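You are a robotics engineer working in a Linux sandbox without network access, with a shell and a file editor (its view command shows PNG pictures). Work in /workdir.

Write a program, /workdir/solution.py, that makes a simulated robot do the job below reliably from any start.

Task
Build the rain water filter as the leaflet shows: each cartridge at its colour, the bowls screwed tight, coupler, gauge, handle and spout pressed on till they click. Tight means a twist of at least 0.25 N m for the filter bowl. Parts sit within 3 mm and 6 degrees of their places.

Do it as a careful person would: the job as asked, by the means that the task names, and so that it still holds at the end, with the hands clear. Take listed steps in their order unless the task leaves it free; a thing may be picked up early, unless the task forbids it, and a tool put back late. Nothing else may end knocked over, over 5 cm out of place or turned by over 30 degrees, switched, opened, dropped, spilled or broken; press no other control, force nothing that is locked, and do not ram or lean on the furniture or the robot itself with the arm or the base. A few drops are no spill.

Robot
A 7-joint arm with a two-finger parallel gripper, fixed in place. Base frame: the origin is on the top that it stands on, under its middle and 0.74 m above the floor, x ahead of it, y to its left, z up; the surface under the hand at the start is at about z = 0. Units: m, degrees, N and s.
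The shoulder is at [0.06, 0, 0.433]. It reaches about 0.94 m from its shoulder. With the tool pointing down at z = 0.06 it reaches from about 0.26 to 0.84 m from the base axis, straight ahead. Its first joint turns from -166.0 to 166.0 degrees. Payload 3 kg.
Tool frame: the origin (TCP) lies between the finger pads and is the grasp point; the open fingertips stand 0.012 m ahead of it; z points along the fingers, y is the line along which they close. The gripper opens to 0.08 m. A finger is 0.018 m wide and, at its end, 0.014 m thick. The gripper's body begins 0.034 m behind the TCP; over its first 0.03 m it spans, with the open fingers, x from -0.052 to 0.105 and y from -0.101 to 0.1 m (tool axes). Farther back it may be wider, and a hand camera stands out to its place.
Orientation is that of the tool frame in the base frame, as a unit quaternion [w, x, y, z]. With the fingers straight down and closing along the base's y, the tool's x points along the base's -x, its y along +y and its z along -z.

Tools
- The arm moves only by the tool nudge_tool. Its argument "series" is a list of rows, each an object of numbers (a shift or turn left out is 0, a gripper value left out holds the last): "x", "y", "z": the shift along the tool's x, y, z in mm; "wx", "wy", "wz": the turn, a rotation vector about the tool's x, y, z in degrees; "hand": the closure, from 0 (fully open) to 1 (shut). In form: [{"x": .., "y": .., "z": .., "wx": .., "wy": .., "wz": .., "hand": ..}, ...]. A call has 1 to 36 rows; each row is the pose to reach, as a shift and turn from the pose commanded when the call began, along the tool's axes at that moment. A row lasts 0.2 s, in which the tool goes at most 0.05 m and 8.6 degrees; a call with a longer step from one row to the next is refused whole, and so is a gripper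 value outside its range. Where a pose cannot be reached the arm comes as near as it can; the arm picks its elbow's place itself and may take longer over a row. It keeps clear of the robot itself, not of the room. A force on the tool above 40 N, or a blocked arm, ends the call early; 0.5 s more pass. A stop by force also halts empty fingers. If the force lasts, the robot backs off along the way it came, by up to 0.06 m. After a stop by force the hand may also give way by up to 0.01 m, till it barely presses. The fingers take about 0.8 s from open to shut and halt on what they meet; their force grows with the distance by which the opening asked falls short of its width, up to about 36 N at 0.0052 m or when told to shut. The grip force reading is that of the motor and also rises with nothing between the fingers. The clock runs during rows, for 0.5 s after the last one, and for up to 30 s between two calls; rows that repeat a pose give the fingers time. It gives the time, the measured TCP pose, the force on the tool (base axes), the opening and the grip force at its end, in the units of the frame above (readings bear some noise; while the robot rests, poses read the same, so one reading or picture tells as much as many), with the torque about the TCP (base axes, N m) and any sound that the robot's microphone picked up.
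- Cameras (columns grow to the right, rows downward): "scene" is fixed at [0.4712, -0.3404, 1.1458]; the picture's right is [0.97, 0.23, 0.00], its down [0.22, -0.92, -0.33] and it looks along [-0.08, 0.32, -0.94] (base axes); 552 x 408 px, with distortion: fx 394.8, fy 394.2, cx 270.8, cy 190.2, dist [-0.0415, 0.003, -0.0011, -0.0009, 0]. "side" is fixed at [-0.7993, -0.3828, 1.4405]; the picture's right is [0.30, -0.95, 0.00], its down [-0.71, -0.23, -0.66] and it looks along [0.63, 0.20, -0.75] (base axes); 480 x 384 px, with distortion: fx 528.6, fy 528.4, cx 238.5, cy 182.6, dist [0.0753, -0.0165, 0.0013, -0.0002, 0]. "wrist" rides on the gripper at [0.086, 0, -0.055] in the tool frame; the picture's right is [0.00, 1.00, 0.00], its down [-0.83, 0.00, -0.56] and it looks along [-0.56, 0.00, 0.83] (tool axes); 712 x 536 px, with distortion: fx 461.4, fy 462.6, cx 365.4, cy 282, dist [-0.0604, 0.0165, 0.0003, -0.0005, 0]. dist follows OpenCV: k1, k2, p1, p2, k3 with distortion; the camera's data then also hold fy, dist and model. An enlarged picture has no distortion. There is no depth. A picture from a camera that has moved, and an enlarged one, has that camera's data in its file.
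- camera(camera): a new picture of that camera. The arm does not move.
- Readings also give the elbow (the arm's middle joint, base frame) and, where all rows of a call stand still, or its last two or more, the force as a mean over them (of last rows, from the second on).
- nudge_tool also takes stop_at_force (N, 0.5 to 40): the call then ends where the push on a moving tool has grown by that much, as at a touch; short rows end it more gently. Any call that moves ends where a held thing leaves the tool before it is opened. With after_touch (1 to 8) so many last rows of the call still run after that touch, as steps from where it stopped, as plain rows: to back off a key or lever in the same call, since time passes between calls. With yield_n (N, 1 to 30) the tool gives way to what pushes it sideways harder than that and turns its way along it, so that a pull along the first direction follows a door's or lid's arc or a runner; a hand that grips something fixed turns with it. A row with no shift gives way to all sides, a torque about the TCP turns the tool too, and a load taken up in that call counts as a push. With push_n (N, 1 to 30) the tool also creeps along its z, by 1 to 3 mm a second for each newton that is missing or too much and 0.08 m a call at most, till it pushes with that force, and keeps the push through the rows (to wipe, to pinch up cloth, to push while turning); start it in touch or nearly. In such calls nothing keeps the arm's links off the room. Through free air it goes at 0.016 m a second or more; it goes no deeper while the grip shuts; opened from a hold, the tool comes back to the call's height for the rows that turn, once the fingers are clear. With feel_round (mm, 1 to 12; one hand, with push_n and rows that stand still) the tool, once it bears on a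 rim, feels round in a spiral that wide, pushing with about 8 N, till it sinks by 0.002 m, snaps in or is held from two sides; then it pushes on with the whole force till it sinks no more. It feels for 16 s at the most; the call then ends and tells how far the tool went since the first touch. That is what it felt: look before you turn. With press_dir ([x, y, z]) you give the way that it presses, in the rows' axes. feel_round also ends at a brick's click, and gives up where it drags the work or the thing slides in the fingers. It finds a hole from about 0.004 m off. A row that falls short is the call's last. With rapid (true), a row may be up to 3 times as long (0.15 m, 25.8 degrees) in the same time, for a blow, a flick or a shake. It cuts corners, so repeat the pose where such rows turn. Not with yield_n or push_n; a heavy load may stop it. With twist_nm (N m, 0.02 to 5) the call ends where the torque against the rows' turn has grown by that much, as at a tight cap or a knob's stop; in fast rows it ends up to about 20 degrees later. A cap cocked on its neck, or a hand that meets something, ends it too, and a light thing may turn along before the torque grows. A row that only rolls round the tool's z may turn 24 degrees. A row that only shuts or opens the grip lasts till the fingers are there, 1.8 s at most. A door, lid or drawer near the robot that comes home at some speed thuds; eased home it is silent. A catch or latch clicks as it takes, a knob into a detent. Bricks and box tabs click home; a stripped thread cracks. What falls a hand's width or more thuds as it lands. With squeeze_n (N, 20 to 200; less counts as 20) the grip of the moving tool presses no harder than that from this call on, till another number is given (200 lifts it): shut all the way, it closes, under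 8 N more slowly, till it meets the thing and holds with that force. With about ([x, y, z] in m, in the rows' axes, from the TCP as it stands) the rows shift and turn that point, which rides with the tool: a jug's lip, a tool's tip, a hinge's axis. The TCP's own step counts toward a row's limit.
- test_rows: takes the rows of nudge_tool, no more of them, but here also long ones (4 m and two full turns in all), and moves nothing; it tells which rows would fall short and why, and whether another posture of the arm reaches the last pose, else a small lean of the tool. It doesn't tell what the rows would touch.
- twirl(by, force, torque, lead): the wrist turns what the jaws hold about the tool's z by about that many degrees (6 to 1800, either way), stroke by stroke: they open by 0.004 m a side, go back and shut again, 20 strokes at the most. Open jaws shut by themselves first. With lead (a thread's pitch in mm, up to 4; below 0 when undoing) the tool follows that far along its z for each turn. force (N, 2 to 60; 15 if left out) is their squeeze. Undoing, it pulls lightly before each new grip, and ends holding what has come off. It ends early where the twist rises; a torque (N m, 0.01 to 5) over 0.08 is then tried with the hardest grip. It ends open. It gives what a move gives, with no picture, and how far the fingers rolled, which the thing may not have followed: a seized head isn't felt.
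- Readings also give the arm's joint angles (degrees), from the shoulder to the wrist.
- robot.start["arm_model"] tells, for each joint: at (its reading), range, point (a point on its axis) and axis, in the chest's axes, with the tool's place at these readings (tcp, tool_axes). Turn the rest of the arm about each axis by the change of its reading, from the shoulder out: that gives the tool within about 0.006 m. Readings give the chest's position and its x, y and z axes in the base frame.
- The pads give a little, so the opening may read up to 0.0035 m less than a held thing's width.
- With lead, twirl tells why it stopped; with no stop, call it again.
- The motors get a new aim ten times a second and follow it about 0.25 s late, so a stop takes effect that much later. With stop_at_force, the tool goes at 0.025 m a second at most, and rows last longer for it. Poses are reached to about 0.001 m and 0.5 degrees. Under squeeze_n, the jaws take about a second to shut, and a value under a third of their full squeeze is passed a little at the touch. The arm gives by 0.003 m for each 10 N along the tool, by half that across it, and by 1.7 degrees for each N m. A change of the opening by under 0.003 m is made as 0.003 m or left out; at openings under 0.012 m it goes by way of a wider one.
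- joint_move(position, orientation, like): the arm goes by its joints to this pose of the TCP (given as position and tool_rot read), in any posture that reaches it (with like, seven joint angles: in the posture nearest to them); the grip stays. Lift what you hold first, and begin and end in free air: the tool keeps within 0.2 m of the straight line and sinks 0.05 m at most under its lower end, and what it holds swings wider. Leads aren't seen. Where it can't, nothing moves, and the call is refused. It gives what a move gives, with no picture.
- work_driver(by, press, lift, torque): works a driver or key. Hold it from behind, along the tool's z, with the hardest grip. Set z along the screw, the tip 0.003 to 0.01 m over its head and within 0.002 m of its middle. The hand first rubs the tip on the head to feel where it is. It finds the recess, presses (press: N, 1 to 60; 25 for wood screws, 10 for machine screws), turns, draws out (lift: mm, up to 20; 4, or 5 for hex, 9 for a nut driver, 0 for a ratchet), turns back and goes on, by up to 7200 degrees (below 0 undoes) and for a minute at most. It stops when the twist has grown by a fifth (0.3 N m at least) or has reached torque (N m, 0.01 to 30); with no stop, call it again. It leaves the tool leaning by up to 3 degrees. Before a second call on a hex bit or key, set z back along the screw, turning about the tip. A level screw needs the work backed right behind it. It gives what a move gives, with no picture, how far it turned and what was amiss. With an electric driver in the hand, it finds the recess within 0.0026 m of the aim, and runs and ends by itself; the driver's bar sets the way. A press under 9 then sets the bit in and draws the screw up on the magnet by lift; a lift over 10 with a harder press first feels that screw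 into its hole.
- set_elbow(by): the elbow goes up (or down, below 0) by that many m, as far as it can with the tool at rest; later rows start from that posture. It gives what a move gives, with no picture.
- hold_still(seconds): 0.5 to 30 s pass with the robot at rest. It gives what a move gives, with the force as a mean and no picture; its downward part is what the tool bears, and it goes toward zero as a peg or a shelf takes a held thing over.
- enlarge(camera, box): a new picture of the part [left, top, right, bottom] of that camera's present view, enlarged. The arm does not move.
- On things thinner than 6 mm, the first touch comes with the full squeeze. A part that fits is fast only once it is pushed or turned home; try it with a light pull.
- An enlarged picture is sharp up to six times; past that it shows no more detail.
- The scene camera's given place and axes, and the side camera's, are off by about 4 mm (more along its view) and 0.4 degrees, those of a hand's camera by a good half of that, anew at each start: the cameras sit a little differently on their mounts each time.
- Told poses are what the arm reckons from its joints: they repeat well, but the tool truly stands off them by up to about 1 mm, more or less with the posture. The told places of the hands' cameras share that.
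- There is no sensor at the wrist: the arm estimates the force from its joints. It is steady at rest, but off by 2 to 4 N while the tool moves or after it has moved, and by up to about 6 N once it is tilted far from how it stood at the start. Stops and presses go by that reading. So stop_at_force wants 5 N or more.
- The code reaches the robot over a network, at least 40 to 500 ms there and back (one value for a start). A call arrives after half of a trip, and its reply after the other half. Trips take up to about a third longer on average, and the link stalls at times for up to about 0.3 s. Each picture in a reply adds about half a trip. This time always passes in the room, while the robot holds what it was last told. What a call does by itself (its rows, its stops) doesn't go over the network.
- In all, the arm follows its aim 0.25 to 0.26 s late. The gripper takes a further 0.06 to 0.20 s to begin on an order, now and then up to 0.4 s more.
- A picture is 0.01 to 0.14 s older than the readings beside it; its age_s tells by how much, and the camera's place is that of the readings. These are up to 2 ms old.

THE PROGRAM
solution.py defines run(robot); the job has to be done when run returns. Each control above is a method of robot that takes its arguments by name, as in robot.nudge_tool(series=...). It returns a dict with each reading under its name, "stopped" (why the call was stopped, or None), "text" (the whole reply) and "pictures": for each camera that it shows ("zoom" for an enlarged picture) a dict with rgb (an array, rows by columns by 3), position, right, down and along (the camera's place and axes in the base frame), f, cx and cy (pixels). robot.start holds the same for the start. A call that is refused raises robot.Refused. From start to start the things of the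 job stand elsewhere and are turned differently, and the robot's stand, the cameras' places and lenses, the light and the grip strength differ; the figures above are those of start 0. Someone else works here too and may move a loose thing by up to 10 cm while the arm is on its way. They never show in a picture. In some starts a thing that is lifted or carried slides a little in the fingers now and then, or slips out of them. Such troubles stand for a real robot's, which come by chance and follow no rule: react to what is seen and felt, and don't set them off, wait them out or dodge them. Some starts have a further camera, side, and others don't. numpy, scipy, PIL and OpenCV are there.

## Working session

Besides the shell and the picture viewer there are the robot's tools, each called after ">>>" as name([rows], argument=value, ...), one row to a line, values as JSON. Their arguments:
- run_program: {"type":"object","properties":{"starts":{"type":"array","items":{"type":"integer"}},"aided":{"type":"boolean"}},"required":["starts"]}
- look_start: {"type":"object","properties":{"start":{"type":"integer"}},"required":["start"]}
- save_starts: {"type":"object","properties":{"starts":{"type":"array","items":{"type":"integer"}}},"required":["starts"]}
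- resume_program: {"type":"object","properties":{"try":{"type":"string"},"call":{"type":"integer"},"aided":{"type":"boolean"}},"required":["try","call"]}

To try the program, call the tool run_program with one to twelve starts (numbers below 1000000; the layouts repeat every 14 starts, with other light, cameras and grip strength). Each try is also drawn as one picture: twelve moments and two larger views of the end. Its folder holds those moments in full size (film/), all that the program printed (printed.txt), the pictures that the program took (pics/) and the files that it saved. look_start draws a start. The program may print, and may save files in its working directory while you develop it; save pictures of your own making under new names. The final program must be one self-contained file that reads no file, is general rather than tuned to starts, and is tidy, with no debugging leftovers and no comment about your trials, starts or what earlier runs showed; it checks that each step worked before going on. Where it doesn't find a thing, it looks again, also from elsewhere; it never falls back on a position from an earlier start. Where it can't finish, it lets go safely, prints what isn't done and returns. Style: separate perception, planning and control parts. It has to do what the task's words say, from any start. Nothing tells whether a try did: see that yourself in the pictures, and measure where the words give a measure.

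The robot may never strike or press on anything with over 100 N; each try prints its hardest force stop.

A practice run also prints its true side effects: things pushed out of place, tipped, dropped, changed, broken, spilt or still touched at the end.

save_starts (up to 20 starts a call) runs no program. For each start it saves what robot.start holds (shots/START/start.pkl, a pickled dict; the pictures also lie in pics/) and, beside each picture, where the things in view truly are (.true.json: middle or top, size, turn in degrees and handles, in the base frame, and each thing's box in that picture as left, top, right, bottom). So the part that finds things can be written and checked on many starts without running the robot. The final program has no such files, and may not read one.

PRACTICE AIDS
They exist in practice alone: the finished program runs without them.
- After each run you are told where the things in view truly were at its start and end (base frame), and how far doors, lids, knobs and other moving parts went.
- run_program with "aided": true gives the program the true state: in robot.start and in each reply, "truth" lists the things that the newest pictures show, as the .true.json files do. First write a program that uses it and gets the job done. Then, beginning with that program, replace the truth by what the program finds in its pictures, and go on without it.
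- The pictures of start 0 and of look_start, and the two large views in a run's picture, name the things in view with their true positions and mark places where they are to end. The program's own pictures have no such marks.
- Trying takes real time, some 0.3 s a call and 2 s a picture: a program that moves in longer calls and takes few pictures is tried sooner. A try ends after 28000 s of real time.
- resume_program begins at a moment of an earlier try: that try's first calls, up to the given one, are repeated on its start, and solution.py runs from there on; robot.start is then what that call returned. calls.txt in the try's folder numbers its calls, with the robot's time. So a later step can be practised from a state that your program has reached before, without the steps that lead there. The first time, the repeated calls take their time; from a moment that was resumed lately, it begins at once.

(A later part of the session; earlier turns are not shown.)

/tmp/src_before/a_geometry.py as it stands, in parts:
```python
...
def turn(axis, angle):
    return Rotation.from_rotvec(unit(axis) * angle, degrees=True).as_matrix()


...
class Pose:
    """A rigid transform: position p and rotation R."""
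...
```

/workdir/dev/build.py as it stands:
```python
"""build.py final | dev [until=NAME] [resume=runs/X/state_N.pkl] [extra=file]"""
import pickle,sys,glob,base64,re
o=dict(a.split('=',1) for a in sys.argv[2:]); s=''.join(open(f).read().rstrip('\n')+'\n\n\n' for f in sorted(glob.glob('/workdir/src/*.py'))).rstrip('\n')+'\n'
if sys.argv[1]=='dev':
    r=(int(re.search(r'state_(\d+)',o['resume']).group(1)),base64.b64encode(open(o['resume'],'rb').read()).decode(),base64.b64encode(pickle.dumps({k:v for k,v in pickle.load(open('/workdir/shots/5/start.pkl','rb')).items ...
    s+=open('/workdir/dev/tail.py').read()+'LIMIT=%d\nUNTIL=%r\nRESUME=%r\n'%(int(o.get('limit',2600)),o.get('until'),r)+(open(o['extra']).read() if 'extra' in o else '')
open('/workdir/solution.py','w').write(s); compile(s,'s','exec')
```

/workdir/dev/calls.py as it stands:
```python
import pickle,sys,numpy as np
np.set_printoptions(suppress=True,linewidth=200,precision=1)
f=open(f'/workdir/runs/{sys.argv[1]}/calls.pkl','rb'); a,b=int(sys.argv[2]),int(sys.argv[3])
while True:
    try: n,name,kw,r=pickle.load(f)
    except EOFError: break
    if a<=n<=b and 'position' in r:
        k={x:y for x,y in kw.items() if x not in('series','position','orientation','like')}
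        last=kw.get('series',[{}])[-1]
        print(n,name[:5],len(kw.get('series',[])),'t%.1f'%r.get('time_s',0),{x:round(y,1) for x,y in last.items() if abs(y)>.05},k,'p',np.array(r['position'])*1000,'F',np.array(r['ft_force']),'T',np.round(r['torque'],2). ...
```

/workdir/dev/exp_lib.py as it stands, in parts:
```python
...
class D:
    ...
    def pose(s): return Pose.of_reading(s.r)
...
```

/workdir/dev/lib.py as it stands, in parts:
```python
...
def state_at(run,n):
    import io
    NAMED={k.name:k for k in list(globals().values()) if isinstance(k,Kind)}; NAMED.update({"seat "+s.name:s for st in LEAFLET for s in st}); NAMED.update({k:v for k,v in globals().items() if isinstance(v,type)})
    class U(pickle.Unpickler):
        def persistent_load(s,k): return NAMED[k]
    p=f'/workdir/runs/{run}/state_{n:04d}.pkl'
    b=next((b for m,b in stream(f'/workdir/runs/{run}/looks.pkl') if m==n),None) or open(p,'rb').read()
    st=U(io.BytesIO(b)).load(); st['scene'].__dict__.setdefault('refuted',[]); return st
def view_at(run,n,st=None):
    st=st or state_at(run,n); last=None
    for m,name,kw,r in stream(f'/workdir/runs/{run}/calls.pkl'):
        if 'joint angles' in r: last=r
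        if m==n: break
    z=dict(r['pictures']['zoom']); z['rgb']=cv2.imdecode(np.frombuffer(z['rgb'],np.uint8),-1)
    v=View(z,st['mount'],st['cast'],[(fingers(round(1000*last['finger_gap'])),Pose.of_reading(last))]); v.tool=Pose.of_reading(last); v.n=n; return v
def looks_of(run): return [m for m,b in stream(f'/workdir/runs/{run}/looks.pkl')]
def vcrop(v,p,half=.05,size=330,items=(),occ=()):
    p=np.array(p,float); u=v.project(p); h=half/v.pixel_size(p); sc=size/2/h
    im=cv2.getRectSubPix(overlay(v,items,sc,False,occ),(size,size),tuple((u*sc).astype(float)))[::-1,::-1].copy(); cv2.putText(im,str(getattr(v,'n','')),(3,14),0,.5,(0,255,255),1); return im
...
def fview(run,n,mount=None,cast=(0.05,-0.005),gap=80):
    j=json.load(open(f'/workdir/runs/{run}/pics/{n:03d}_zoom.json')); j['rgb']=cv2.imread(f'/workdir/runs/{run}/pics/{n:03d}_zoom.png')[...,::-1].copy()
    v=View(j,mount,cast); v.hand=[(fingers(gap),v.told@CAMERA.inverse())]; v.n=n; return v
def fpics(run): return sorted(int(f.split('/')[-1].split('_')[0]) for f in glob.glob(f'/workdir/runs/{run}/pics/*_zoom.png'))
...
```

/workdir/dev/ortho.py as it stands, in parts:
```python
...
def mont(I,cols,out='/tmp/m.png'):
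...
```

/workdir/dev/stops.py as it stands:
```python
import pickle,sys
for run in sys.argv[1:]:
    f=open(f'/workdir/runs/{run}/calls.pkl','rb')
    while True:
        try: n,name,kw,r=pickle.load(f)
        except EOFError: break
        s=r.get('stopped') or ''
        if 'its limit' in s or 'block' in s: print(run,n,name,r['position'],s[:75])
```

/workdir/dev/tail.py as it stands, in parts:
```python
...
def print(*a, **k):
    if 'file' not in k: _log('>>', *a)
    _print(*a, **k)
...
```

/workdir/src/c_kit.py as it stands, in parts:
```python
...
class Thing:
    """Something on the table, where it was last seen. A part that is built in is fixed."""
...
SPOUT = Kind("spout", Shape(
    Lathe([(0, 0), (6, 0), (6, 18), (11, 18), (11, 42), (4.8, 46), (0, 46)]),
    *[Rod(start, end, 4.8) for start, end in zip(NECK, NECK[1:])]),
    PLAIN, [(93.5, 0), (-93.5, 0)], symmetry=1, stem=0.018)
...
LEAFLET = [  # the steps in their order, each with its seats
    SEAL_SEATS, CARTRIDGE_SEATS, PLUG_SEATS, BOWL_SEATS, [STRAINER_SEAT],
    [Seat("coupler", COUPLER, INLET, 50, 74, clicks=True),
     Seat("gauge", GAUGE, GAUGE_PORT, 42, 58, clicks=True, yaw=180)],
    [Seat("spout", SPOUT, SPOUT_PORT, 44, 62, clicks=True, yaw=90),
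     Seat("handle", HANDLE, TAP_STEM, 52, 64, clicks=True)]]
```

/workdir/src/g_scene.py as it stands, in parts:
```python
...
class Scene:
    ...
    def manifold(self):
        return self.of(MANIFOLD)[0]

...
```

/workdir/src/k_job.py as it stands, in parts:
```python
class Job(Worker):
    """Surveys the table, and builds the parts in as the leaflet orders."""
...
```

```bash
cd /workdir && python dev/build.py final && cmp solution.py dev/final_052.py && echo restored; R=$(ls runs | tail -1); echo $R; grep -v "^ *[0-9]* *[0-9]* study" runs/$R/log.txt | cut -c1-170 | head -60
```

```text
restored
055_start142
1028    1 ===== spout [113 MB]
1032   51 enter cost 1.3 tilt 45 w 10 pitch 45 p [ 183. -353.   93.] q [ 46.  51. -86. 154.  14.  44.  99.]
1033   55 find_again spout [ 175.7 -346.6    8.9] d [-5.5  7.5  2.6] tilt 5
1035   59 find_again spout [ 175.5 -352.8    7.4] d [-0.2 -6.3 -1.5] tilt 3
1037   64 shut gap 9.3 force 38.5
1045   89 enter cost 3.2 tilt 45 w 10 pitch 45 p [190. -63. 131.] q [ -83.  -34.   45.  165.   24.   90. -189.]
1046   92 fit_held spout 0.61 d [ 4.9 -0.8 -5. ] [0.9 2.3 1.2]
1046   92 correction manifold [0. 0. 0.] [0. 0. 0.]
1048  104 fit_held spout 0.71 d [ 0.6  0.5 -0.6] [-0.3  0.6  0. ]
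1048  104 correction manifold [0. 0. 0.] [0. 0. 0.]
1050  113 nudge_tool STOP stopped in row 27: the force on the tool changed by as much as was ask None F [0.5, -0.7, 2.0] p [0.1877, -0.0615, 0.132]
1051  114 nudge_tool STOP None snap F [5.6, 0.7, 6.7] p [0.1886, -0.0627, 0.1306]
1051  114 press limit 30.0 load [5.6 0.  5.2] over floor 6.2
1057  123 correction manifold [0. 0. 0.] [0. 0. 0.]
1057  123 seating spout (np.float64(0.3), 1)
1057  123 ===== handle [271 MB]
1061  131 enter cost 1.1 tilt 45 w 46 pitch 45 p [ 123. -343.   52.] q [-69.  17.   4. 146. -47.  56. -17.]
1062  132 find_again handle [ 121.2 -343.4   24.7] d [ 0.7 -0.8  0. ] tilt 0
1064  135 find_again handle [ 121.2 -343.4   24.9] d [0.1 0.  0.1] tilt 0
1066  138 shut gap 45.3 force 38.3
1071  150 enter cost 2.4 tilt 45 w 46 pitch 45 p [247. -47.  79.] q [-17.   8.   8. 162.  -9.  56.  -1.]
1072  152 fit_held handle 0.88 d [-2.  -0.3  5.5] [-0.3  1.8 -0.1]
1072  152 correction manifold [ 0.68 -0.31  0.09] [0.02 0.04 0.03]
1074  159 fit_held handle 0.87 d [-0.   0.5  0. ] [-0.3 -0.  -0.5]
1074  159 correction manifold [ 0.74 -0.34  0.12] [ 0.05 -0.01  0.04]
1076  167 nudge_tool STOP stopped in row 22: the force on the tool changed by as much as was ask None F [-0.6, -0.8, 7.9] p [0.2499, -0.0477, 0.0869]
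1078  171 nudge_tool STOP None snap F [-2.7, -0.8, 18.8] p [0.2498, -0.0477, 0.0854]
1078  171 press limit 30.0 load [-1.6  1.9 13.3] over floor 6.7
1086  183 correction manifold [0. 0. 0.] [0. 0. 0.]
1086  183 seating handle (np.float64(0.5), 2)
1086  183 ===== coupler [374 MB]
1089  188 correction manifold [0. 0. 0.] [0. 0. 0.]
1089  189 seating coupler (np.float64(0.6), 0)
1089  189 ===== gauge [374 MB]
1091  192 correction manifold [0. 0. 0.] [0. 0. 0.]
1091  192 seating gauge (np.float64(1.6), 0)
1091  192 ===== spout [374 MB]
1094  197 correction manifold [0. 0. 0.] [0. 0. 0.]
1094  197 seating spout (np.float64(0.5), 1)
1094  197 ===== handle [374 MB]
1096  200 correction manifold [0. 0. 0.] [0. 0. 0.]
1096  200 seating handle (np.float64(0.1), 2)
1096  200 ===== withdrawing [374 MB]
1096  200 ===== withdrawing [374 MB]
1097  202 >> The filter is built.
1097  202 end
```

```bash
cd /workdir && cmp solution.py dev/final_052.py && echo final-in-place; sed -n 55,99p dev/lib.py; python dev/calls.py 055_start142 1045 1058 200; python - <<'E'
exec(open('/workdir/dev/lib.py').read())
print(looks_of('055_start142'))
E
```

```text
final-in-place
def seats_of(M):
    out=[(SEAL,M@Pose([x,0,.04])) for x in BOSS_X]+[(CARTRIDGE,M@Pose([x,0,.058])) for x in BOSS_X]+[(PLUG,M@Pose([x,0,.138])) for x in BOSS_X]+[(BOWL,M@Pose([x,0,.045])) for x in BOSS_X]
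    return out+[(STRAINER,M@Pose([*INLET,.062])),(COUPLER,M@Pose([*INLET,.05])),(GAUGE,M@Pose([*GAUGE_PORT,.042],turn(Z,180))),(SPOUT,M@Pose([*SPOUT_PORT,.044],turn(Z,90))),(HANDLE,M@Pose([*TAP_STEM,.052]))]
def stream(path):
    f=open(path,'rb')
    while True:
        try: yield pickle.load(f)
        except EOFError: return
def pic_of(run,n):
    for m,name,kw,r in stream(f'/workdir/runs/{run}/calls.pkl'):
        if m==n:
            z=dict(r['pictures']['zoom']); z['rgb']=cv2.imdecode(np.frombuffer(z['rgb'],np.uint8),-1); return z
def crop_at(run,n,p,half=.05,size=400,items=()):
    v=View(pic_of(run,n),Pose(),(0.05,-0.005)); p=np.array(p,float); u=v.project(p); h=half/v.pixel_size(p); sc=size/2/h
    im=cv2.getRectSubPix(overlay(v,items,sc,False),(size,size),tuple((u*sc).astype(float)))[::-1,::-1].copy(); cv2.putText(im,str(n),(3,14),0,.5,(0,255,255),1); return im
def state_at(run,n):
    import io
    NAMED={k.name:k for k in list(globals().values()) if isinstance(k,Kind)}; NAMED.update({"seat "+s.name:s for st in LEAFLET for s in st}); NAMED.update({k:v for k,v in globals().items() if isinstance(v,type)})
    class U(pickle.Unpickler):
        def persistent_load(s,k): return NAMED[k]
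    p=f'/workdir/runs/{run}/state_{n:04d}.pkl'
    b=next((b for m,b in stream(f'/workdir/runs/{run}/looks.pkl') if m==n),None) or open(p,'rb').read()
    st=U(io.BytesIO(b)).load(); st['scene'].__dict__.setdefault('refuted',[]); return st
def view_at(run,n,st=None):
    st=st or state_at(run,n); last=None
    for m,name,kw,r in stream(f'/workdir/runs/{run}/calls.pkl'):
        if 'joint angles' in r: last=r
        if m==n: break
    z=dict(r['pictures']['zoom']); z['rgb']=cv2.imdecode(np.frombuffer(z['rgb'],np.uint8),-1)
    v=View(z,st['mount'],st['cast'],[(fingers(round(1000*last['finger_gap'])),Pose.of_reading(last))]); v.tool=Pose.of_reading(last); v.n=n; return v
def looks_of(run): return [m for m,b in stream(f'/workdir/runs/{run}/looks.pkl')]
def vcrop(v,p,half=.05,size=330,items=(),occ=()):
    p=np.array(p,float); u=v.project(p); h=half/v.pixel_size(p); sc=size/2/h
    im=cv2.getRectSubPix(overlay(v,items,sc,False,occ),(size,size),tuple((u*sc).astype(float)))[::-1,::-1].copy(); cv2.putText(im,str(getattr(v,'n','')),(3,14),0,.5,(0,255,255),1); return im
def show(run,ns,kind,half=.06,size=380,cols=4,pt=None):
    ims=[]; V={}; last=None
    for m,name,kw,r in stream(f'/workdir/runs/{run}/calls.pkl'):
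        if 'joint angles' in r: last=r
        if m in ns: V[m]=(r,last)
    for n in ns:
        st=state_at(run,n); r,last=V[n]; z=dict(r['pictures']['zoom']); z['rgb']=cv2.imdecode(np.frombuffer(z['rgb'],np.uint8),-1)
        v=View(z,st['mount'],st['cast'],[(fingers(round(1000*last['finger_gap'])),Pose.of_reading(last))]); v.n=n; tool=Pose.of_reading(last)
        if half is None: im=cv2.resize(overlay(v,[t.body for t in st['scene'].things if t.kind is kind],1,False),(size,size*536//712))[::-1,::-1].copy(); cv2.putText(im,str(n),(3,14),0,.5,(0,255,255),1); ims.append(im); continue
        T=st['scene'].of(kind); g=st['held'] if st['held'] is not None and st['held'].kind is kind else min(T,key=lambda t:np.linalg.norm((t.centre-tool.p)[:2]))
        ims.append(vcrop(v,g.centre if pt is None else pt,half=half,size=size,items=[g.body]))
1047 nudge 22 t2239.6 {'x': 82.4, 'y': 0.2, 'z': 125.9, 'wx': -0.8, 'wy': -2.2, 'wz': -1.6} {'stop_at_force': 11.0} p [188.8 -61.1 156.1] F [-0.3 -0.1  3. ] T [-0.3, -0.02, -0.06] gap 9.3  
1049 nudge 2 t2243.0 {'x': -0.7, 'y': 1.0, 'z': 0.2, 'wx': 0.4, 'wy': -0.9, 'wz': 0.4} {'stop_at_force': 11.0} p [187.7 -61.7 156.9] F [0.  0.7 1.5] T [-0.38, 0.01, 0.04] gap 9.3  
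1050 nudge 31 t2249.0 {'x': 21.6, 'y': 0.2, 'z': 20.1, 'wx': -0.1, 'wz': 0.3} {'stop_at_force': 6.0} p [187.7 -61.5 132. ] F [ 0.5 -0.7  2. ] T [-0.21, -0.07, -0.17] gap 9.3 stopped in row 27: the force on the tool changed by as much as was asked; the commanded pose now lies on the row's line, as far along as the tool got 
1051 nudge 6 t2250.8 {'x': 1.5, 'z': 1.3} {} p [188.6 -62.7 130.6] F [5.6 0.7 6.7] T [-0.32, -0.07, -0.3] gap 9.3  snap
1052 nudge 4 t2252.2 {'x': -0.1, 'y': -0.4, 'z': -1.0} {} p [188.6 -62.7 130.6] F [4.5 0.3 1.6] T [-0.1, -0.07, -0.16] gap 9.3  
1053 nudge 2 t2253.2 {'x': 0.2, 'y': -0.3, 'z': -0.4} {} p [188.7 -62.8 130.6] F [-0.5 -2.7  2.7] T [-0.13, -0.08, 0.07] gap 9.3  
1054 nudge 1 t2254.2 {'hand': 0.8} {} p [188.4 -61.4 130.7] F [-1.   0.   0.6] T [0.01, 0.01, -0.18] gap 19.5  
1055 nudge 18 t2262.3 {'x': -107.2, 'y': -1.1, 'z': -136.3} {'stop_at_force': 25.0} p [206.3 -84.8 301.5] F [-1.2 -0.1 -0.6] T [-0.19, 0.03, -0.39] gap 19.5  
1056 joint 0 t2264.5 {} {} p [ 243.5 -145.4  223.8] F [-1.2  0.3  2. ] T [-0.18, -0.02, 0.09] gap 19.5  
1058 nudge 1 t2269.4 {'hand': 0.3} {} p [ 243.5 -145.3  223.7] F [-0.7  0.1  2.2] T [-0.08, 0.01, 0.01] gap 59.4  
[1033, 1035, 1046, 1048, 1057, 1062, 1064, 1072, 1074, 1086, 1089, 1091, 1094, 1096]
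```

View /workdir/runs/055_start142/film.png

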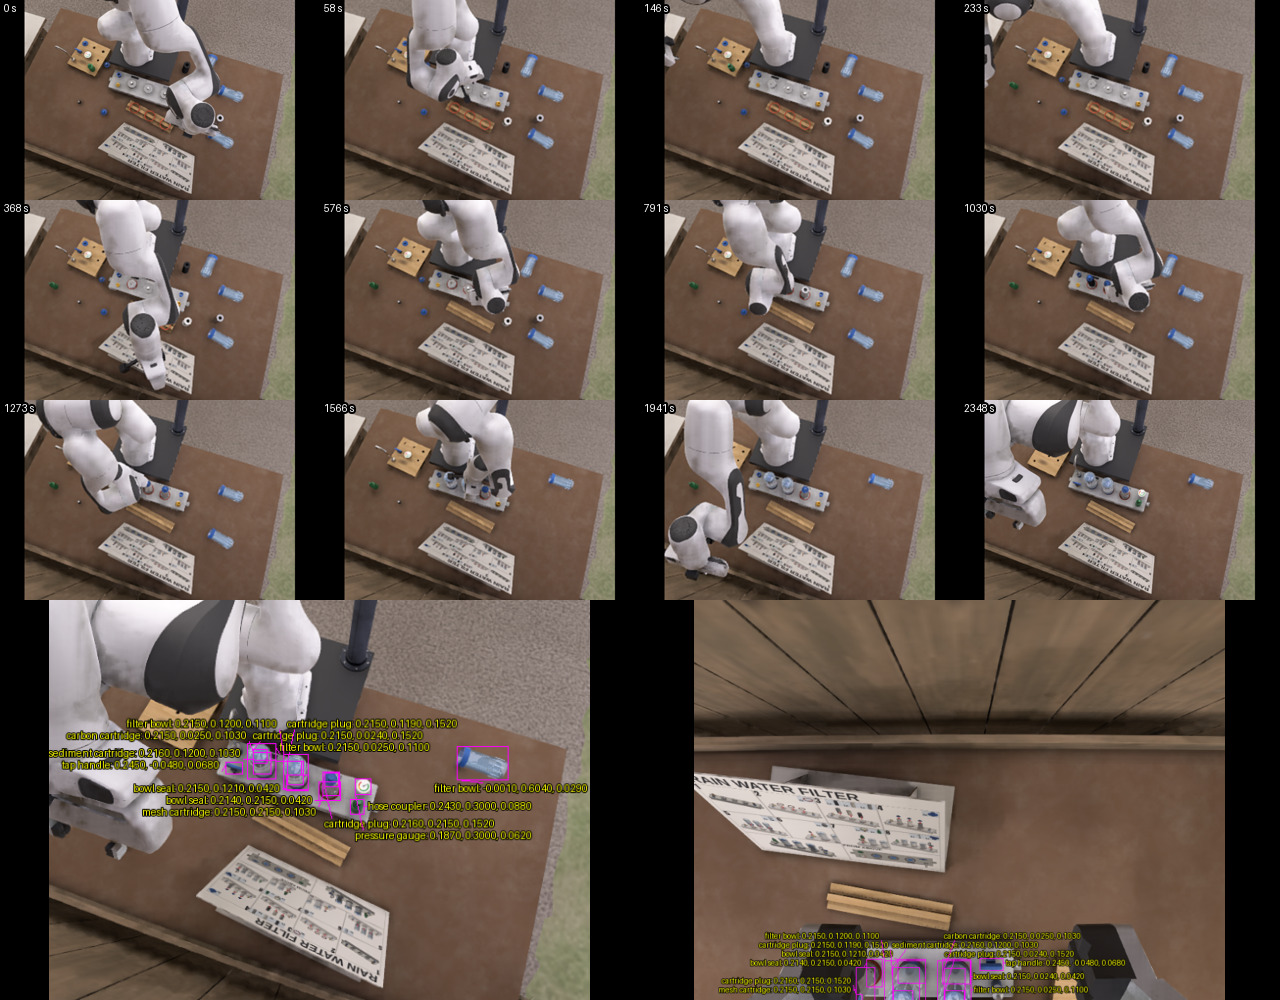

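```bash
cd /workdir && grep -n "def seating" -A32 src/g_scene.py | cut -c1-150; cat > /tmp/e.py <<'E'
exec(open('dev/lib.py').read())
run='055_start142'
seat=[s for t in LEAFLET for s in t if s.kind is SPOUT][0]
ims=[]
for n in (1057,1094,1096):
    st=state_at(run,n); v=view_at(run,n,st); P=st['scene'].manifold.pose@seat.pose
    for a in (0,5,10,15):
        o=P@Pose(R=turn(Z,a)); t=Thing(SPOUT,o,True)
        im=vcrop(v,o((0.03,0,0.125)),half=.045,size=380,items=[t.body]); cv2.putText(im,f'{a} deg',(3,34),0,.6,(0,255,255),2); ims.append(im)
mont(ims,4)
E
python /tmp/e.py
```

```text
64:def seatings(kind, place, depth):
65-    """The poses in which a part may sit at or above its place. A seal may hang askew, one side on top of its boss."""
66-    askew = [place.shifted(0.0115 * Z + off * heading(angle)) @ Pose(R=turn(heading(angle + 90) @ place.R, tilt))
67-             for off, tilt in ((0.002, 14), (0.006, 22)) for angle in range(0, 360, 45) if kind is SEAL]
68-    return [place.shifted(Z * lift) for lift in steps(0, depth, 0.006)] + askew
69-
70-
71-class Scene:
72-    """What is known of the table and of the things on it."""
73-
74-    FURNITURE = {MANIFOLD: DECK, HOLDER: HOLDER_TOP, RACK: 0.01, BOARD: 0.002}
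75-    PLAIN_TO_SEE, SURE, LIKELY = 0.62, 0.5, 0.38  # shares of edges that are met
76-
77-    def __init__(self):
78-        self.things, self.table = [Thing(STAND, Pose(), fixed=True)], None
79-        self.lost_at, self.mishaps = [], 0  # where parts have been lost, and how many in all
80-        self.refuted = []  # parts that may have been seen amiss, and are not to be found like that again
81-        self.sockets = {}  # for a kind of part, its hole in the block of fittings
82-        self.random = np.random.default_rng(0)
83-
84-    def of(self, kind):
85-        return [thing for thing in self.things if thing.kind is kind]
86-
87-    @property
88-    def manifold(self):
89-        return self.of(MANIFOLD)[0]
90-
91-    @property
92-    def ledge(self):
93-        """The corners of the ledge along the table's far edge."""
94-        near, far = sorted((self.table[[0, 1]], self.table[[3, 2]]), key=lambda edge: np.linalg.norm(edge.mean(0)))
95-        return np.concatenate([far, (far + LEDGE_WIDTH * unit(near - far))[::-1]])
96-
--
332:    def seating(self, view, part, place, depth):
333-        """The pose in which a view shows a part to sit at or above its place, or None. A seal may sit tilted."""
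334-        def height(pose):
335-            return (pose(part.kind.shape.centre) - place(part.kind.shape.centre))[2]
336-
337-        correction = self.correction([view], self.manifold, place.p)
338-        place = correction @ place
339-        screens = [(shape, pose.shifted(-0.0015 * Z)) for shape, pose in self.screens(place.p, [part])]
340-        level = doubt((0.0005, 0.0005, 0.002), (1.0, 1.0, 0 if part.kind.round else 3))
341-        guesses = seatings(part.kind, place, depth) + [correction @ part.pose] * (part.kind is SEAL)
342-        fits = [EdgeFitter([view], part.kind.shape, guess, level if guess.axis[2] > 0.995 else doubt(0.002, (4, 4, 0)),
343-                           screens=screens, least_seen=0.25).run(300) for guess in guesses]
344-        fit = max(fits, key=lambda fit: fit.support - 4 * abs(height(fit.pose)))
345-        return correction.inverse() @ fit.pose if fit.support > self.LIKELY else None
346-
347-    def shade(self, views, thing):
348-        """How bright the side of a cartridge is, against the table about it."""
349-        points, normals, _ = thing.kind.shape.surface(0.004)
350-        side = normals[:, :2] @ np.ones(2) != 0
351-        side &= (points * normals).sum(1) > 0.015
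352-        points, normals = thing.pose(points[side]), normals[side] @ thing.pose.R.T
353-        shades = []
354-        for view in views:
355-            own = brightness(view, points[(unit(view.pose.p - points) * normals).sum(1) > 0.15])
356-            table = np.log(view.rgb[view.paints[TABLE] > 150].mean(-1) + 8.0)
357-            if len(own) and len(table):
358-                shades += list(own - np.median(table))
359-        return np.median(shades) if shades else 0.0
360-
361-    def label_shades(self, views):
362-        """How bright the colour label at each boss is, against the deck beside it."""
363-        patch = np.array([(x, y, DECK) for x in steps(-0.016, 0.016, 0.004) for y in (-0.002, 0.0, 0.002)])
364-        shades = []
```

View /tmp/m.png

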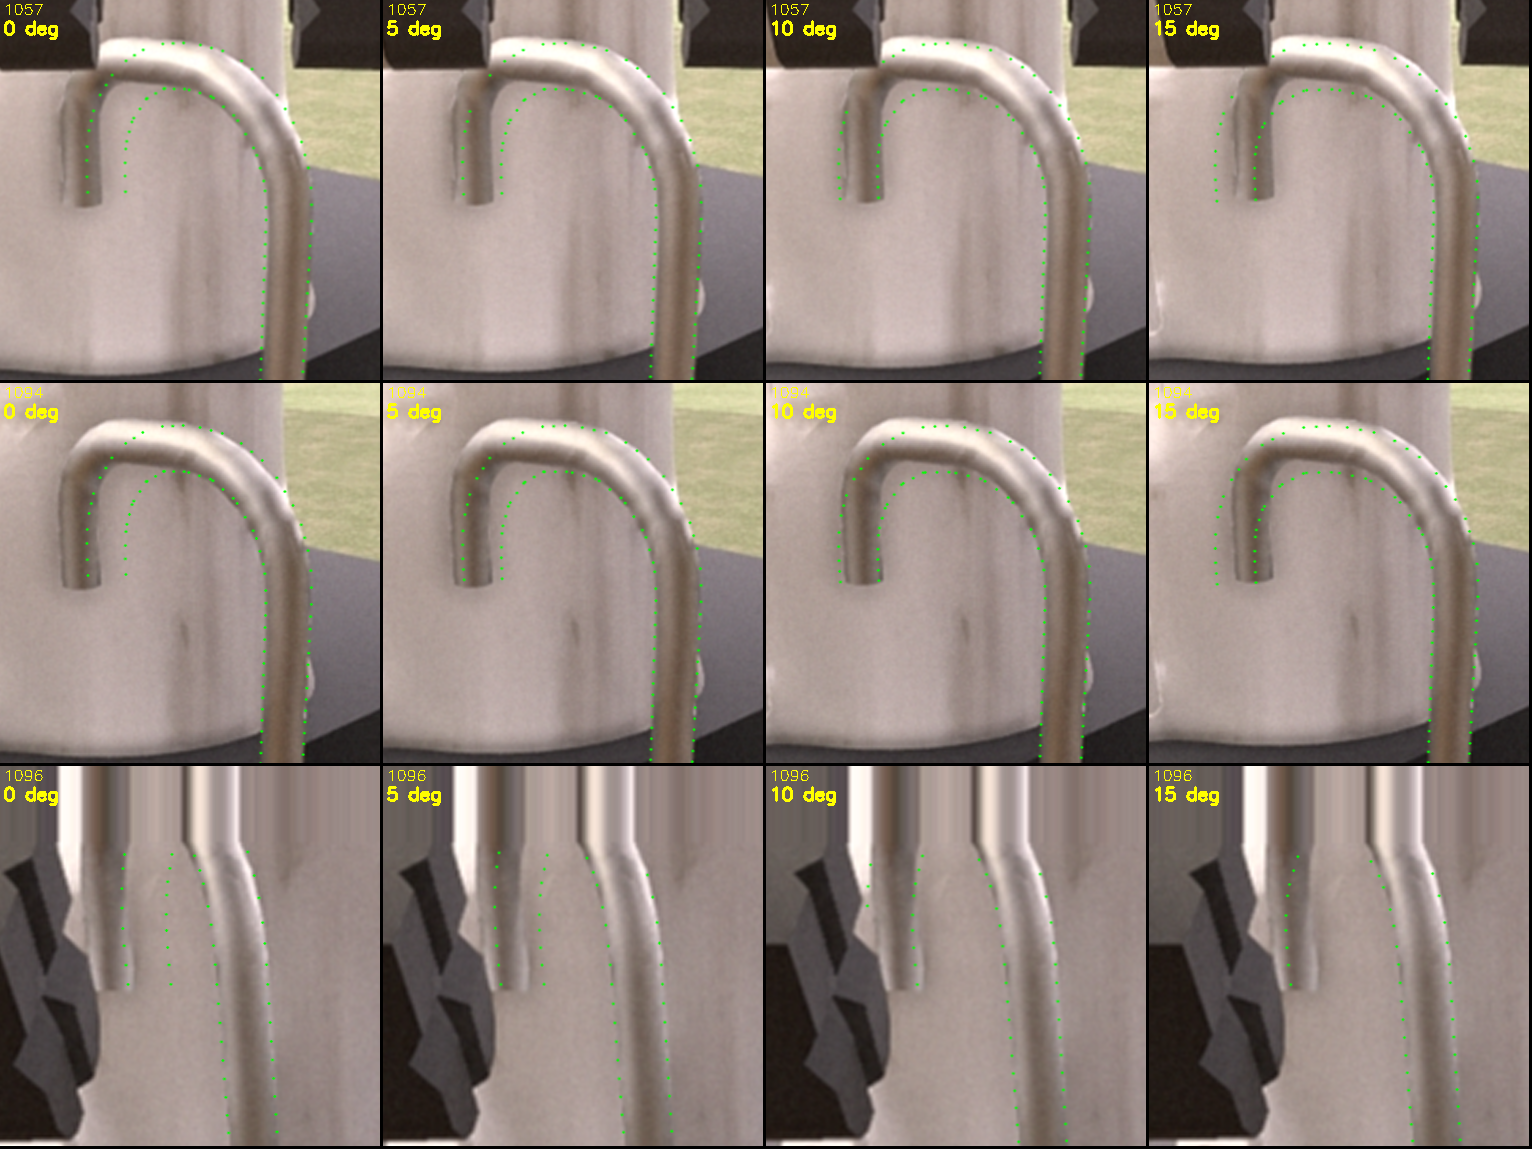

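```bash
cd /workdir
python dev/stops.py $(ls runs | grep -E "^(04[2-9]|05[01])_" | while read r; do [ -f runs/$r/calls.pkl ] && echo $r; done) | cut -c1-150
cat > /tmp/e.py <<'E'
exec(open('dev/lib.py').read())
ims=[]
for r in ('052_start147','053_start153'):
    L=[]
    for n in fpics(r):
        j=json.load(open(f'runs/{r}/pics/{n:03d}_zoom.json')); d=np.array([0.243,0.3,0.07])-j['position']; z=d@j['along']
        if z>0.05 and z<0.3 and abs(d@j['right']/z)<0.6 and abs(d@j['down']/z)<0.45: L.append(n)
    print(r,L[-16:])
    for n in L[-12:]:
        v=fview(r,n); ims.append(vcrop(v,(0.243,0.3,0.075),half=.04,size=250))
mont(ims,6)
E
python /tmp/e.py
```

```text
042_start100 909 nudge_tool [0.6127, -0.1355, 0.0223] stopped in row 2: the force on the tool passed its limit at 72 N (the readi
042_start100 919 nudge_tool [0.6135, -0.1371, 0.0294] stopped in row 7: the force on the tool passed its limit at 40 N (the readi
042_start100 920 nudge_tool [0.6131, -0.1368, 0.0264] stopped in row 2: the force on the tool passed its limit at 40 N (the readi
042_start105 211 nudge_tool [0.2097, 0.0262, 0.0677] stopped in row 2: the force on the tool passed its limit at 44 N (the readi
048_start105 472 nudge_tool [0.2091, 0.0223, 0.067] stopped in row 6: the force on the tool passed its limit at 42 N (the readi
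048_start105 481 nudge_tool [0.2098, 0.0227, 0.0586] stopped in row 2: the force on the tool passed its limit at 40 N (the readi
048_start105 487 nudge_tool [0.2098, 0.0227, 0.0586] stopped in row 2: the force on the tool passed its limit at 44 N (the readi
051_start141 1295 nudge_tool [0.3071, -0.1937, 0.1271] stopped in row 13: the force on the tool passed its limit at 40 N (the read
051_start142 724 nudge_tool [0.222, 0.1217, 0.1683] stopped in row 3: the force on the tool passed its limit at 40 N (the readi
051_start145 418 nudge_tool [0.4491, 0.1443, 0.1651] stopped in row 6: the force on the tool passed its limit at 40 N (the readi
051_start145 423 nudge_tool [0.45, 0.1444, 0.1656] stopped in row 3: the force on the tool passed its limit at 40 N (the readi
052_start147 [433, 529, 550, 875, 922, 944, 946, 962, 982, 984, 996, 1017, 1019, 1029, 1115, 1117]
053_start153 [1073, 1141, 1157, 1159, 1161, 1177, 1195, 1197, 1203, 1213, 1235, 1237, 1239, 1256, 1339, 1341]
```

View /tmp/m.png

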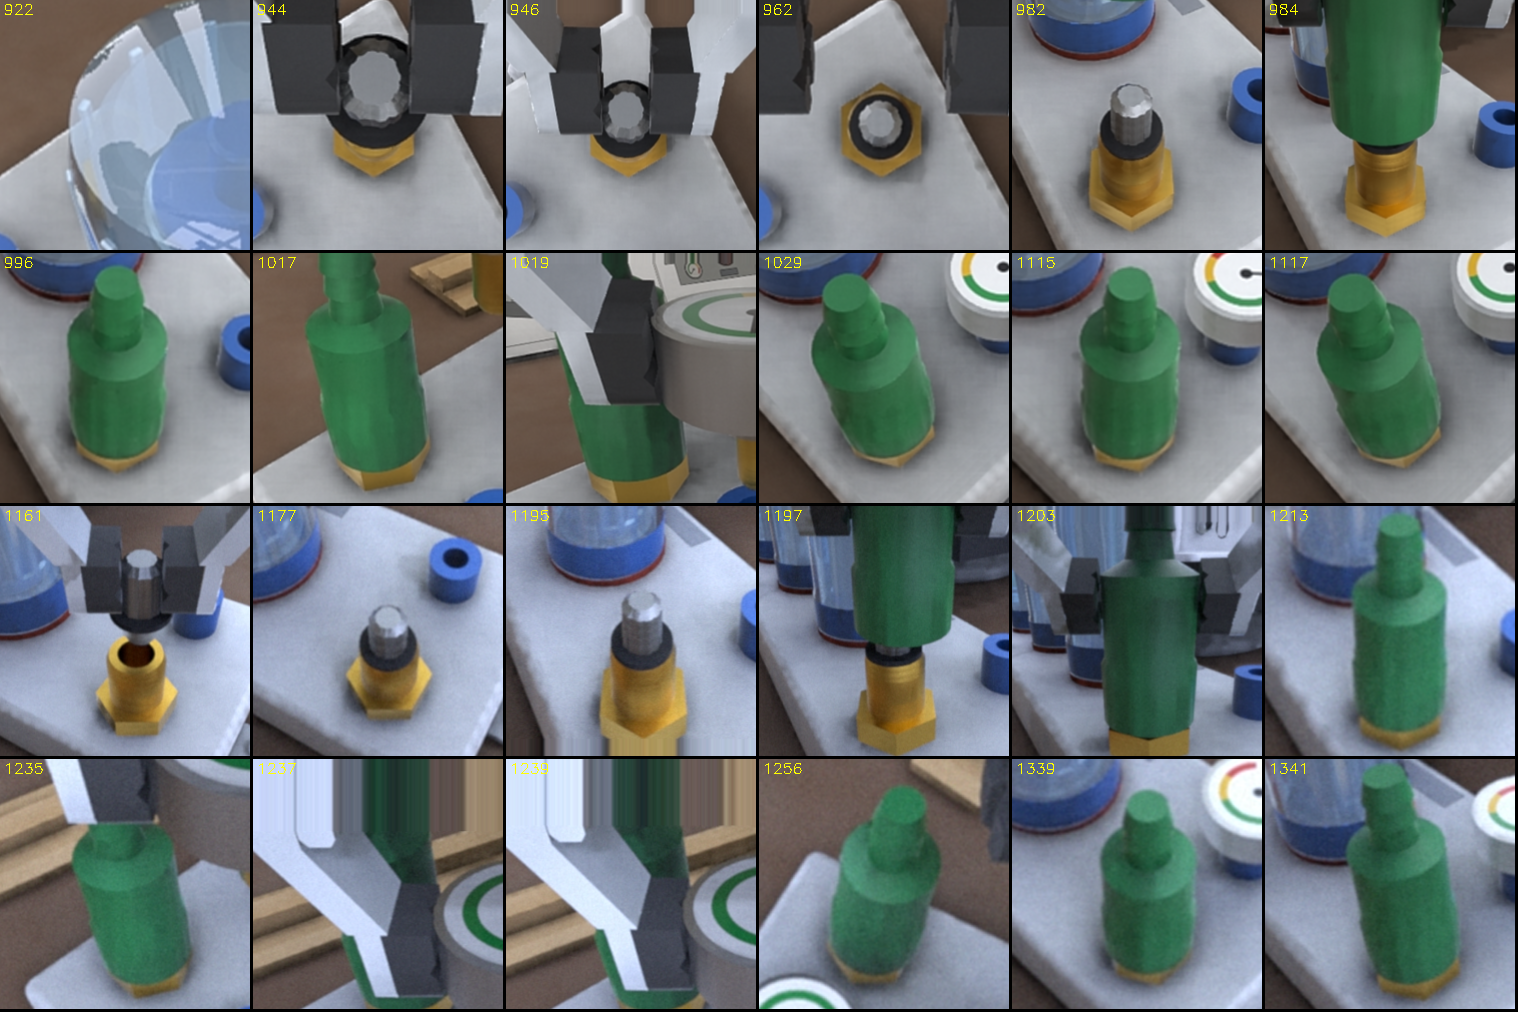

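View /workdir/runs/053_start153/film/06_998s.png

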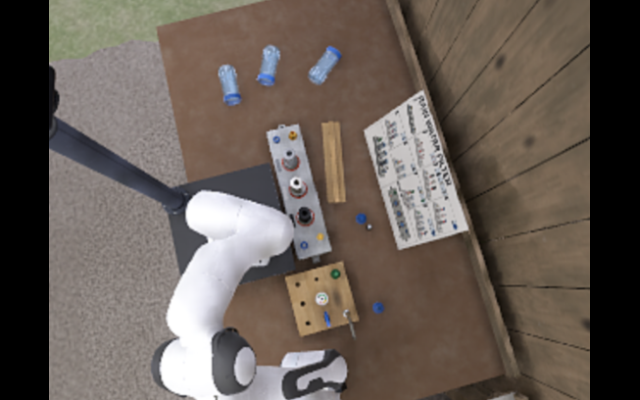

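```bash
cd /workdir && python dev/build.py dev until=bowl limit=900 && echo built
```

```text
built
```

>>> resume_program(try="053_start153", call=0)

```text
refused: call: 1 to 1267 in that try
```

```bash
cd /workdir && python dev/build.py final && cmp solution.py dev/final_052.py && echo restored; R=$(ls runs | tail -1); echo $R; python dev/stops.py $R; grep ">>" runs/$R/log.txt | cut -c1-120
```

```text
restored
055_start142
1097  202 >> The filter is built.
```

```bash
cd /workdir && sed -n 70,100p dev/tail.py; grep -n "robot.start" src/*.py; python - <<'E'
import pickle
for s in (0,5,13):
    d=pickle.load(open(f'/workdir/shots/{s}/start.pkl','rb')); print(s,d['chest position'],str(d['arm_model'])[:230])
E
```

```text
    return _attempt(s, name, *a)
Job.attempt = _attempt2
_init = Job.__init__
def _init2(s, robot):
    if RESUME: robot.start = dict(_loads(base64.b64decode(RESUME[2])), **robot.start)
    _init(s, robot)
    if RESUME: s.__dict__.update(_loads(base64.b64decode(RESUME[1]))); s.hand.call('hold_still', seconds=0.5); s.scene.__dict__.setdefault('refuted', [])
Job.__init__ = _init2
_run = run
def run(robot):
    _S.update(spy=Spy(robot, RESUME[0] if RESUME else 0), log=open('log.txt', 'w'), looks=open('looks.pkl', 'wb'))
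    try: _run(_S['spy'])
    except SystemExit: pass
    except Exception: print(traceback.format_exc()[-900:])
    _log('end')
src/i_hand.py:24:        self.robot, self.reading, self.sounds = robot, robot.start, []
src/j_work.py:5:        self.hand, self.arm, self.scene = Hand(robot), Arm(robot.start), Scene()
0 [0.0001, -0.0, 0.4329] {'at': [36.53, -6.53, 3.07, 137.35, 0.47, 49.16, 39.29], 'range': [[-164.0, 164.0], [-99.0, 99.0], [-164.0, 164.0], [6.0, 174.0], [-164.0, 164.0], [-33.0, 179.0], [-209.0, 119.0]], 'point': [[0.06, 0.0, 0.0], [0.06, 0.0, 0.0], [0.
5 [0.0, -0.0, 0.4331] {'at': [40.41, -12.04, 2.07, 145.25, 0.58, 46.8, 42.06], 'range': [[-164.0, 164.0], [-99.0, 99.0], [-164.0, 164.0], [6.0, 174.0], [-164.0, 164.0], [-33.0, 179.0], [-209.0, 119.0]], 'point': [[0.06, 0.0, 0.0], [0.06, 0.0, 0.0], [0.
13 [-0.0001, 0.0002, 0.4329] {'at': [46.36, -2.07, 1.3, 147.97, 0.08, 34.15, 47.61], 'range': [[-164.0, 164.0], [-99.0, 99.0], [-164.0, 164.0], [6.0, 174.0], [-164.0, 164.0], [-33.0, 179.0], [-209.0, 119.0]], 'point': [[0.06, 0.0, 0.0], [0.06, 0.0, 0.0], [0.0
```

```bash
cd /workdir && python - <<'E'
import pickle,base64
d={k:v for k,v in pickle.load(open('/workdir/shots/13/start.pkl','rb')).items() if k in('arm_model','chest position')}
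open('dev/from1.py','w').write('''_init3 = Job.__init__
def _init4(s, robot):
    robot.start = dict(pickle.loads(base64.b64decode(%r)), **robot.start); robot.n = 1
    _init3(s, robot)
    call = s.hand.call
    def skip(*a, **k): del s.hand.call
    s.hand.call = skip
Job.__init__ = _init4
''' % base64.b64encode(pickle.dumps(d)).decode())
E
python dev/build.py dev until=bowl limit=900 extra=dev/from1.py && echo built
```

```text
built
```

>>> resume_program(try="053_start153", call=1)

```text
start 153: the program ran to its end; ended at 1448 s after 671 calls; force stops 0; side effects: none; picture: runs/056_start153/film.png
truly, at the start (base frame, m): bowl seal middle [0.374, 0.284, 0.018], turned -101.0 degrees; mesh cartridge middle [0.257, 0.42, 0.045], turned 113.0 degrees; cartridge plug middle [0.367, -0.31, 0.014], turned -125.0 degrees; bowl seal middle [0.356, 0.19, 0.018], turned -101.0 degrees; sediment cartridge middle [0.387, 0.408, 0.045], turned 172.0 degrees; cartridge plug middle [0.402, -0.218, 0.014], turned -173.0 degrees; bowl seal middle [0.338, 0.097, 0.018], turned -101.0 degrees; carbon cartridge middle [0.068, 0.355, 0.045], turned -123.0 degrees; cartridge plug middle [0.333, -0.066, 0.014], turned 178.0 degrees; inlet strainer middle [0.409, -0.056, 0.014], turned -160.0 degrees; filter bowl middle [0.15, 0.54, 0.029], turned 89.0 degrees; filter bowl middle [0.258, 0.563, 0.029], turned 66.0 degrees; filter bowl middle [0.411, 0.512, 0.029], turned -137.0 degrees; hose coupler middle [0.262, -0.173, 0.062], turned -89.0 degrees; pressure gauge middle [0.201, -0.236, 0.028], turned -89.0 degrees; tap handle middle [0.201, -0.298, 0.041], turned -89.0 degrees
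truly, at the end (base frame, m): bowl seal middle [0.214, 0.215, 0.042], turned 38.0 degrees; mesh cartridge middle [0.215, 0.214, 0.103], turned 112.0 degrees; cartridge plug middle [0.216, 0.121, 0.152], turned -58.0 degrees; bowl seal middle [0.215, 0.12, 0.042], turned 21.0 degrees; sediment cartridge middle [0.215, 0.12, 0.103], turned -162.0 degrees; cartridge plug middle [0.214, 0.024, 0.152], turned -152.0 degrees; bowl seal middle [0.215, 0.025, 0.042], turned -151.0 degrees; carbon cartridge middle [0.215, 0.025, 0.103], turned 134.0 degrees; cartridge plug middle [0.214, 0.214, 0.152], turned -154.0 degrees; inlet strainer middle [0.409, -0.056, 0.014], turned -160.0 degrees; filter bowl middle [0.15, 0.54, 0.029], turned 89.0 degrees; filter bowl middle [0.258, 0.563, 0.029], turned 66.0 degrees; filter bowl middle [0.411, 0.512, 0.029], turned -137.0 degrees; hose coupler middle [0.262, -0.173, 0.062], turned -89.0 degrees; pressure gauge middle [0.201, -0.236, 0.028], turned -89.0 degrees; tap handle middle [0.201, -0.298, 0.041], turned -89.0 degrees
seal 3: it has shifted in the fingers
seal 2: it has slipped out of the fingers
seal 2: it lies otherwise than it seemed
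seal 2: it is not yet home
seal 2: it is not yet home
plug 3: it lies otherwise than it seemed
plug 3: it lies otherwise than it seemed
plug 3: it lies otherwise than it seemed
plug 3: it is not where it was
plug 2: it is not where it was
plug 1: it lies otherwise than it seemed
```

```bash
cd /workdir && python dev/build.py final && cmp solution.py dev/final_052.py && echo restored; R=$(ls runs | tail -1); echo $R; python dev/stops.py $R; grep ">>" runs/$R/log.txt | cut -c1-120
```

```text
restored
056_start153
  88  298 >> seal 3: it has shifted in the fingers
 179  500 >> seal 2: it has slipped out of the fingers
 192  524 >> seal 2: it lies otherwise than it seemed
 223  582 >> seal 2: it is not yet home
 255  645 >> seal 2: it is not yet home
 457 1104 >> plug 3: it lies otherwise than it seemed
 487 1171 >> plug 3: it lies otherwise than it seemed
 515 1237 >> plug 3: it lies otherwise than it seemed
 522 1245 >> plug 3: it is not where it was
 591 1410 >> plug 2: it is not where it was
 634 1507 >> plug 1: it lies otherwise than it seemed
```

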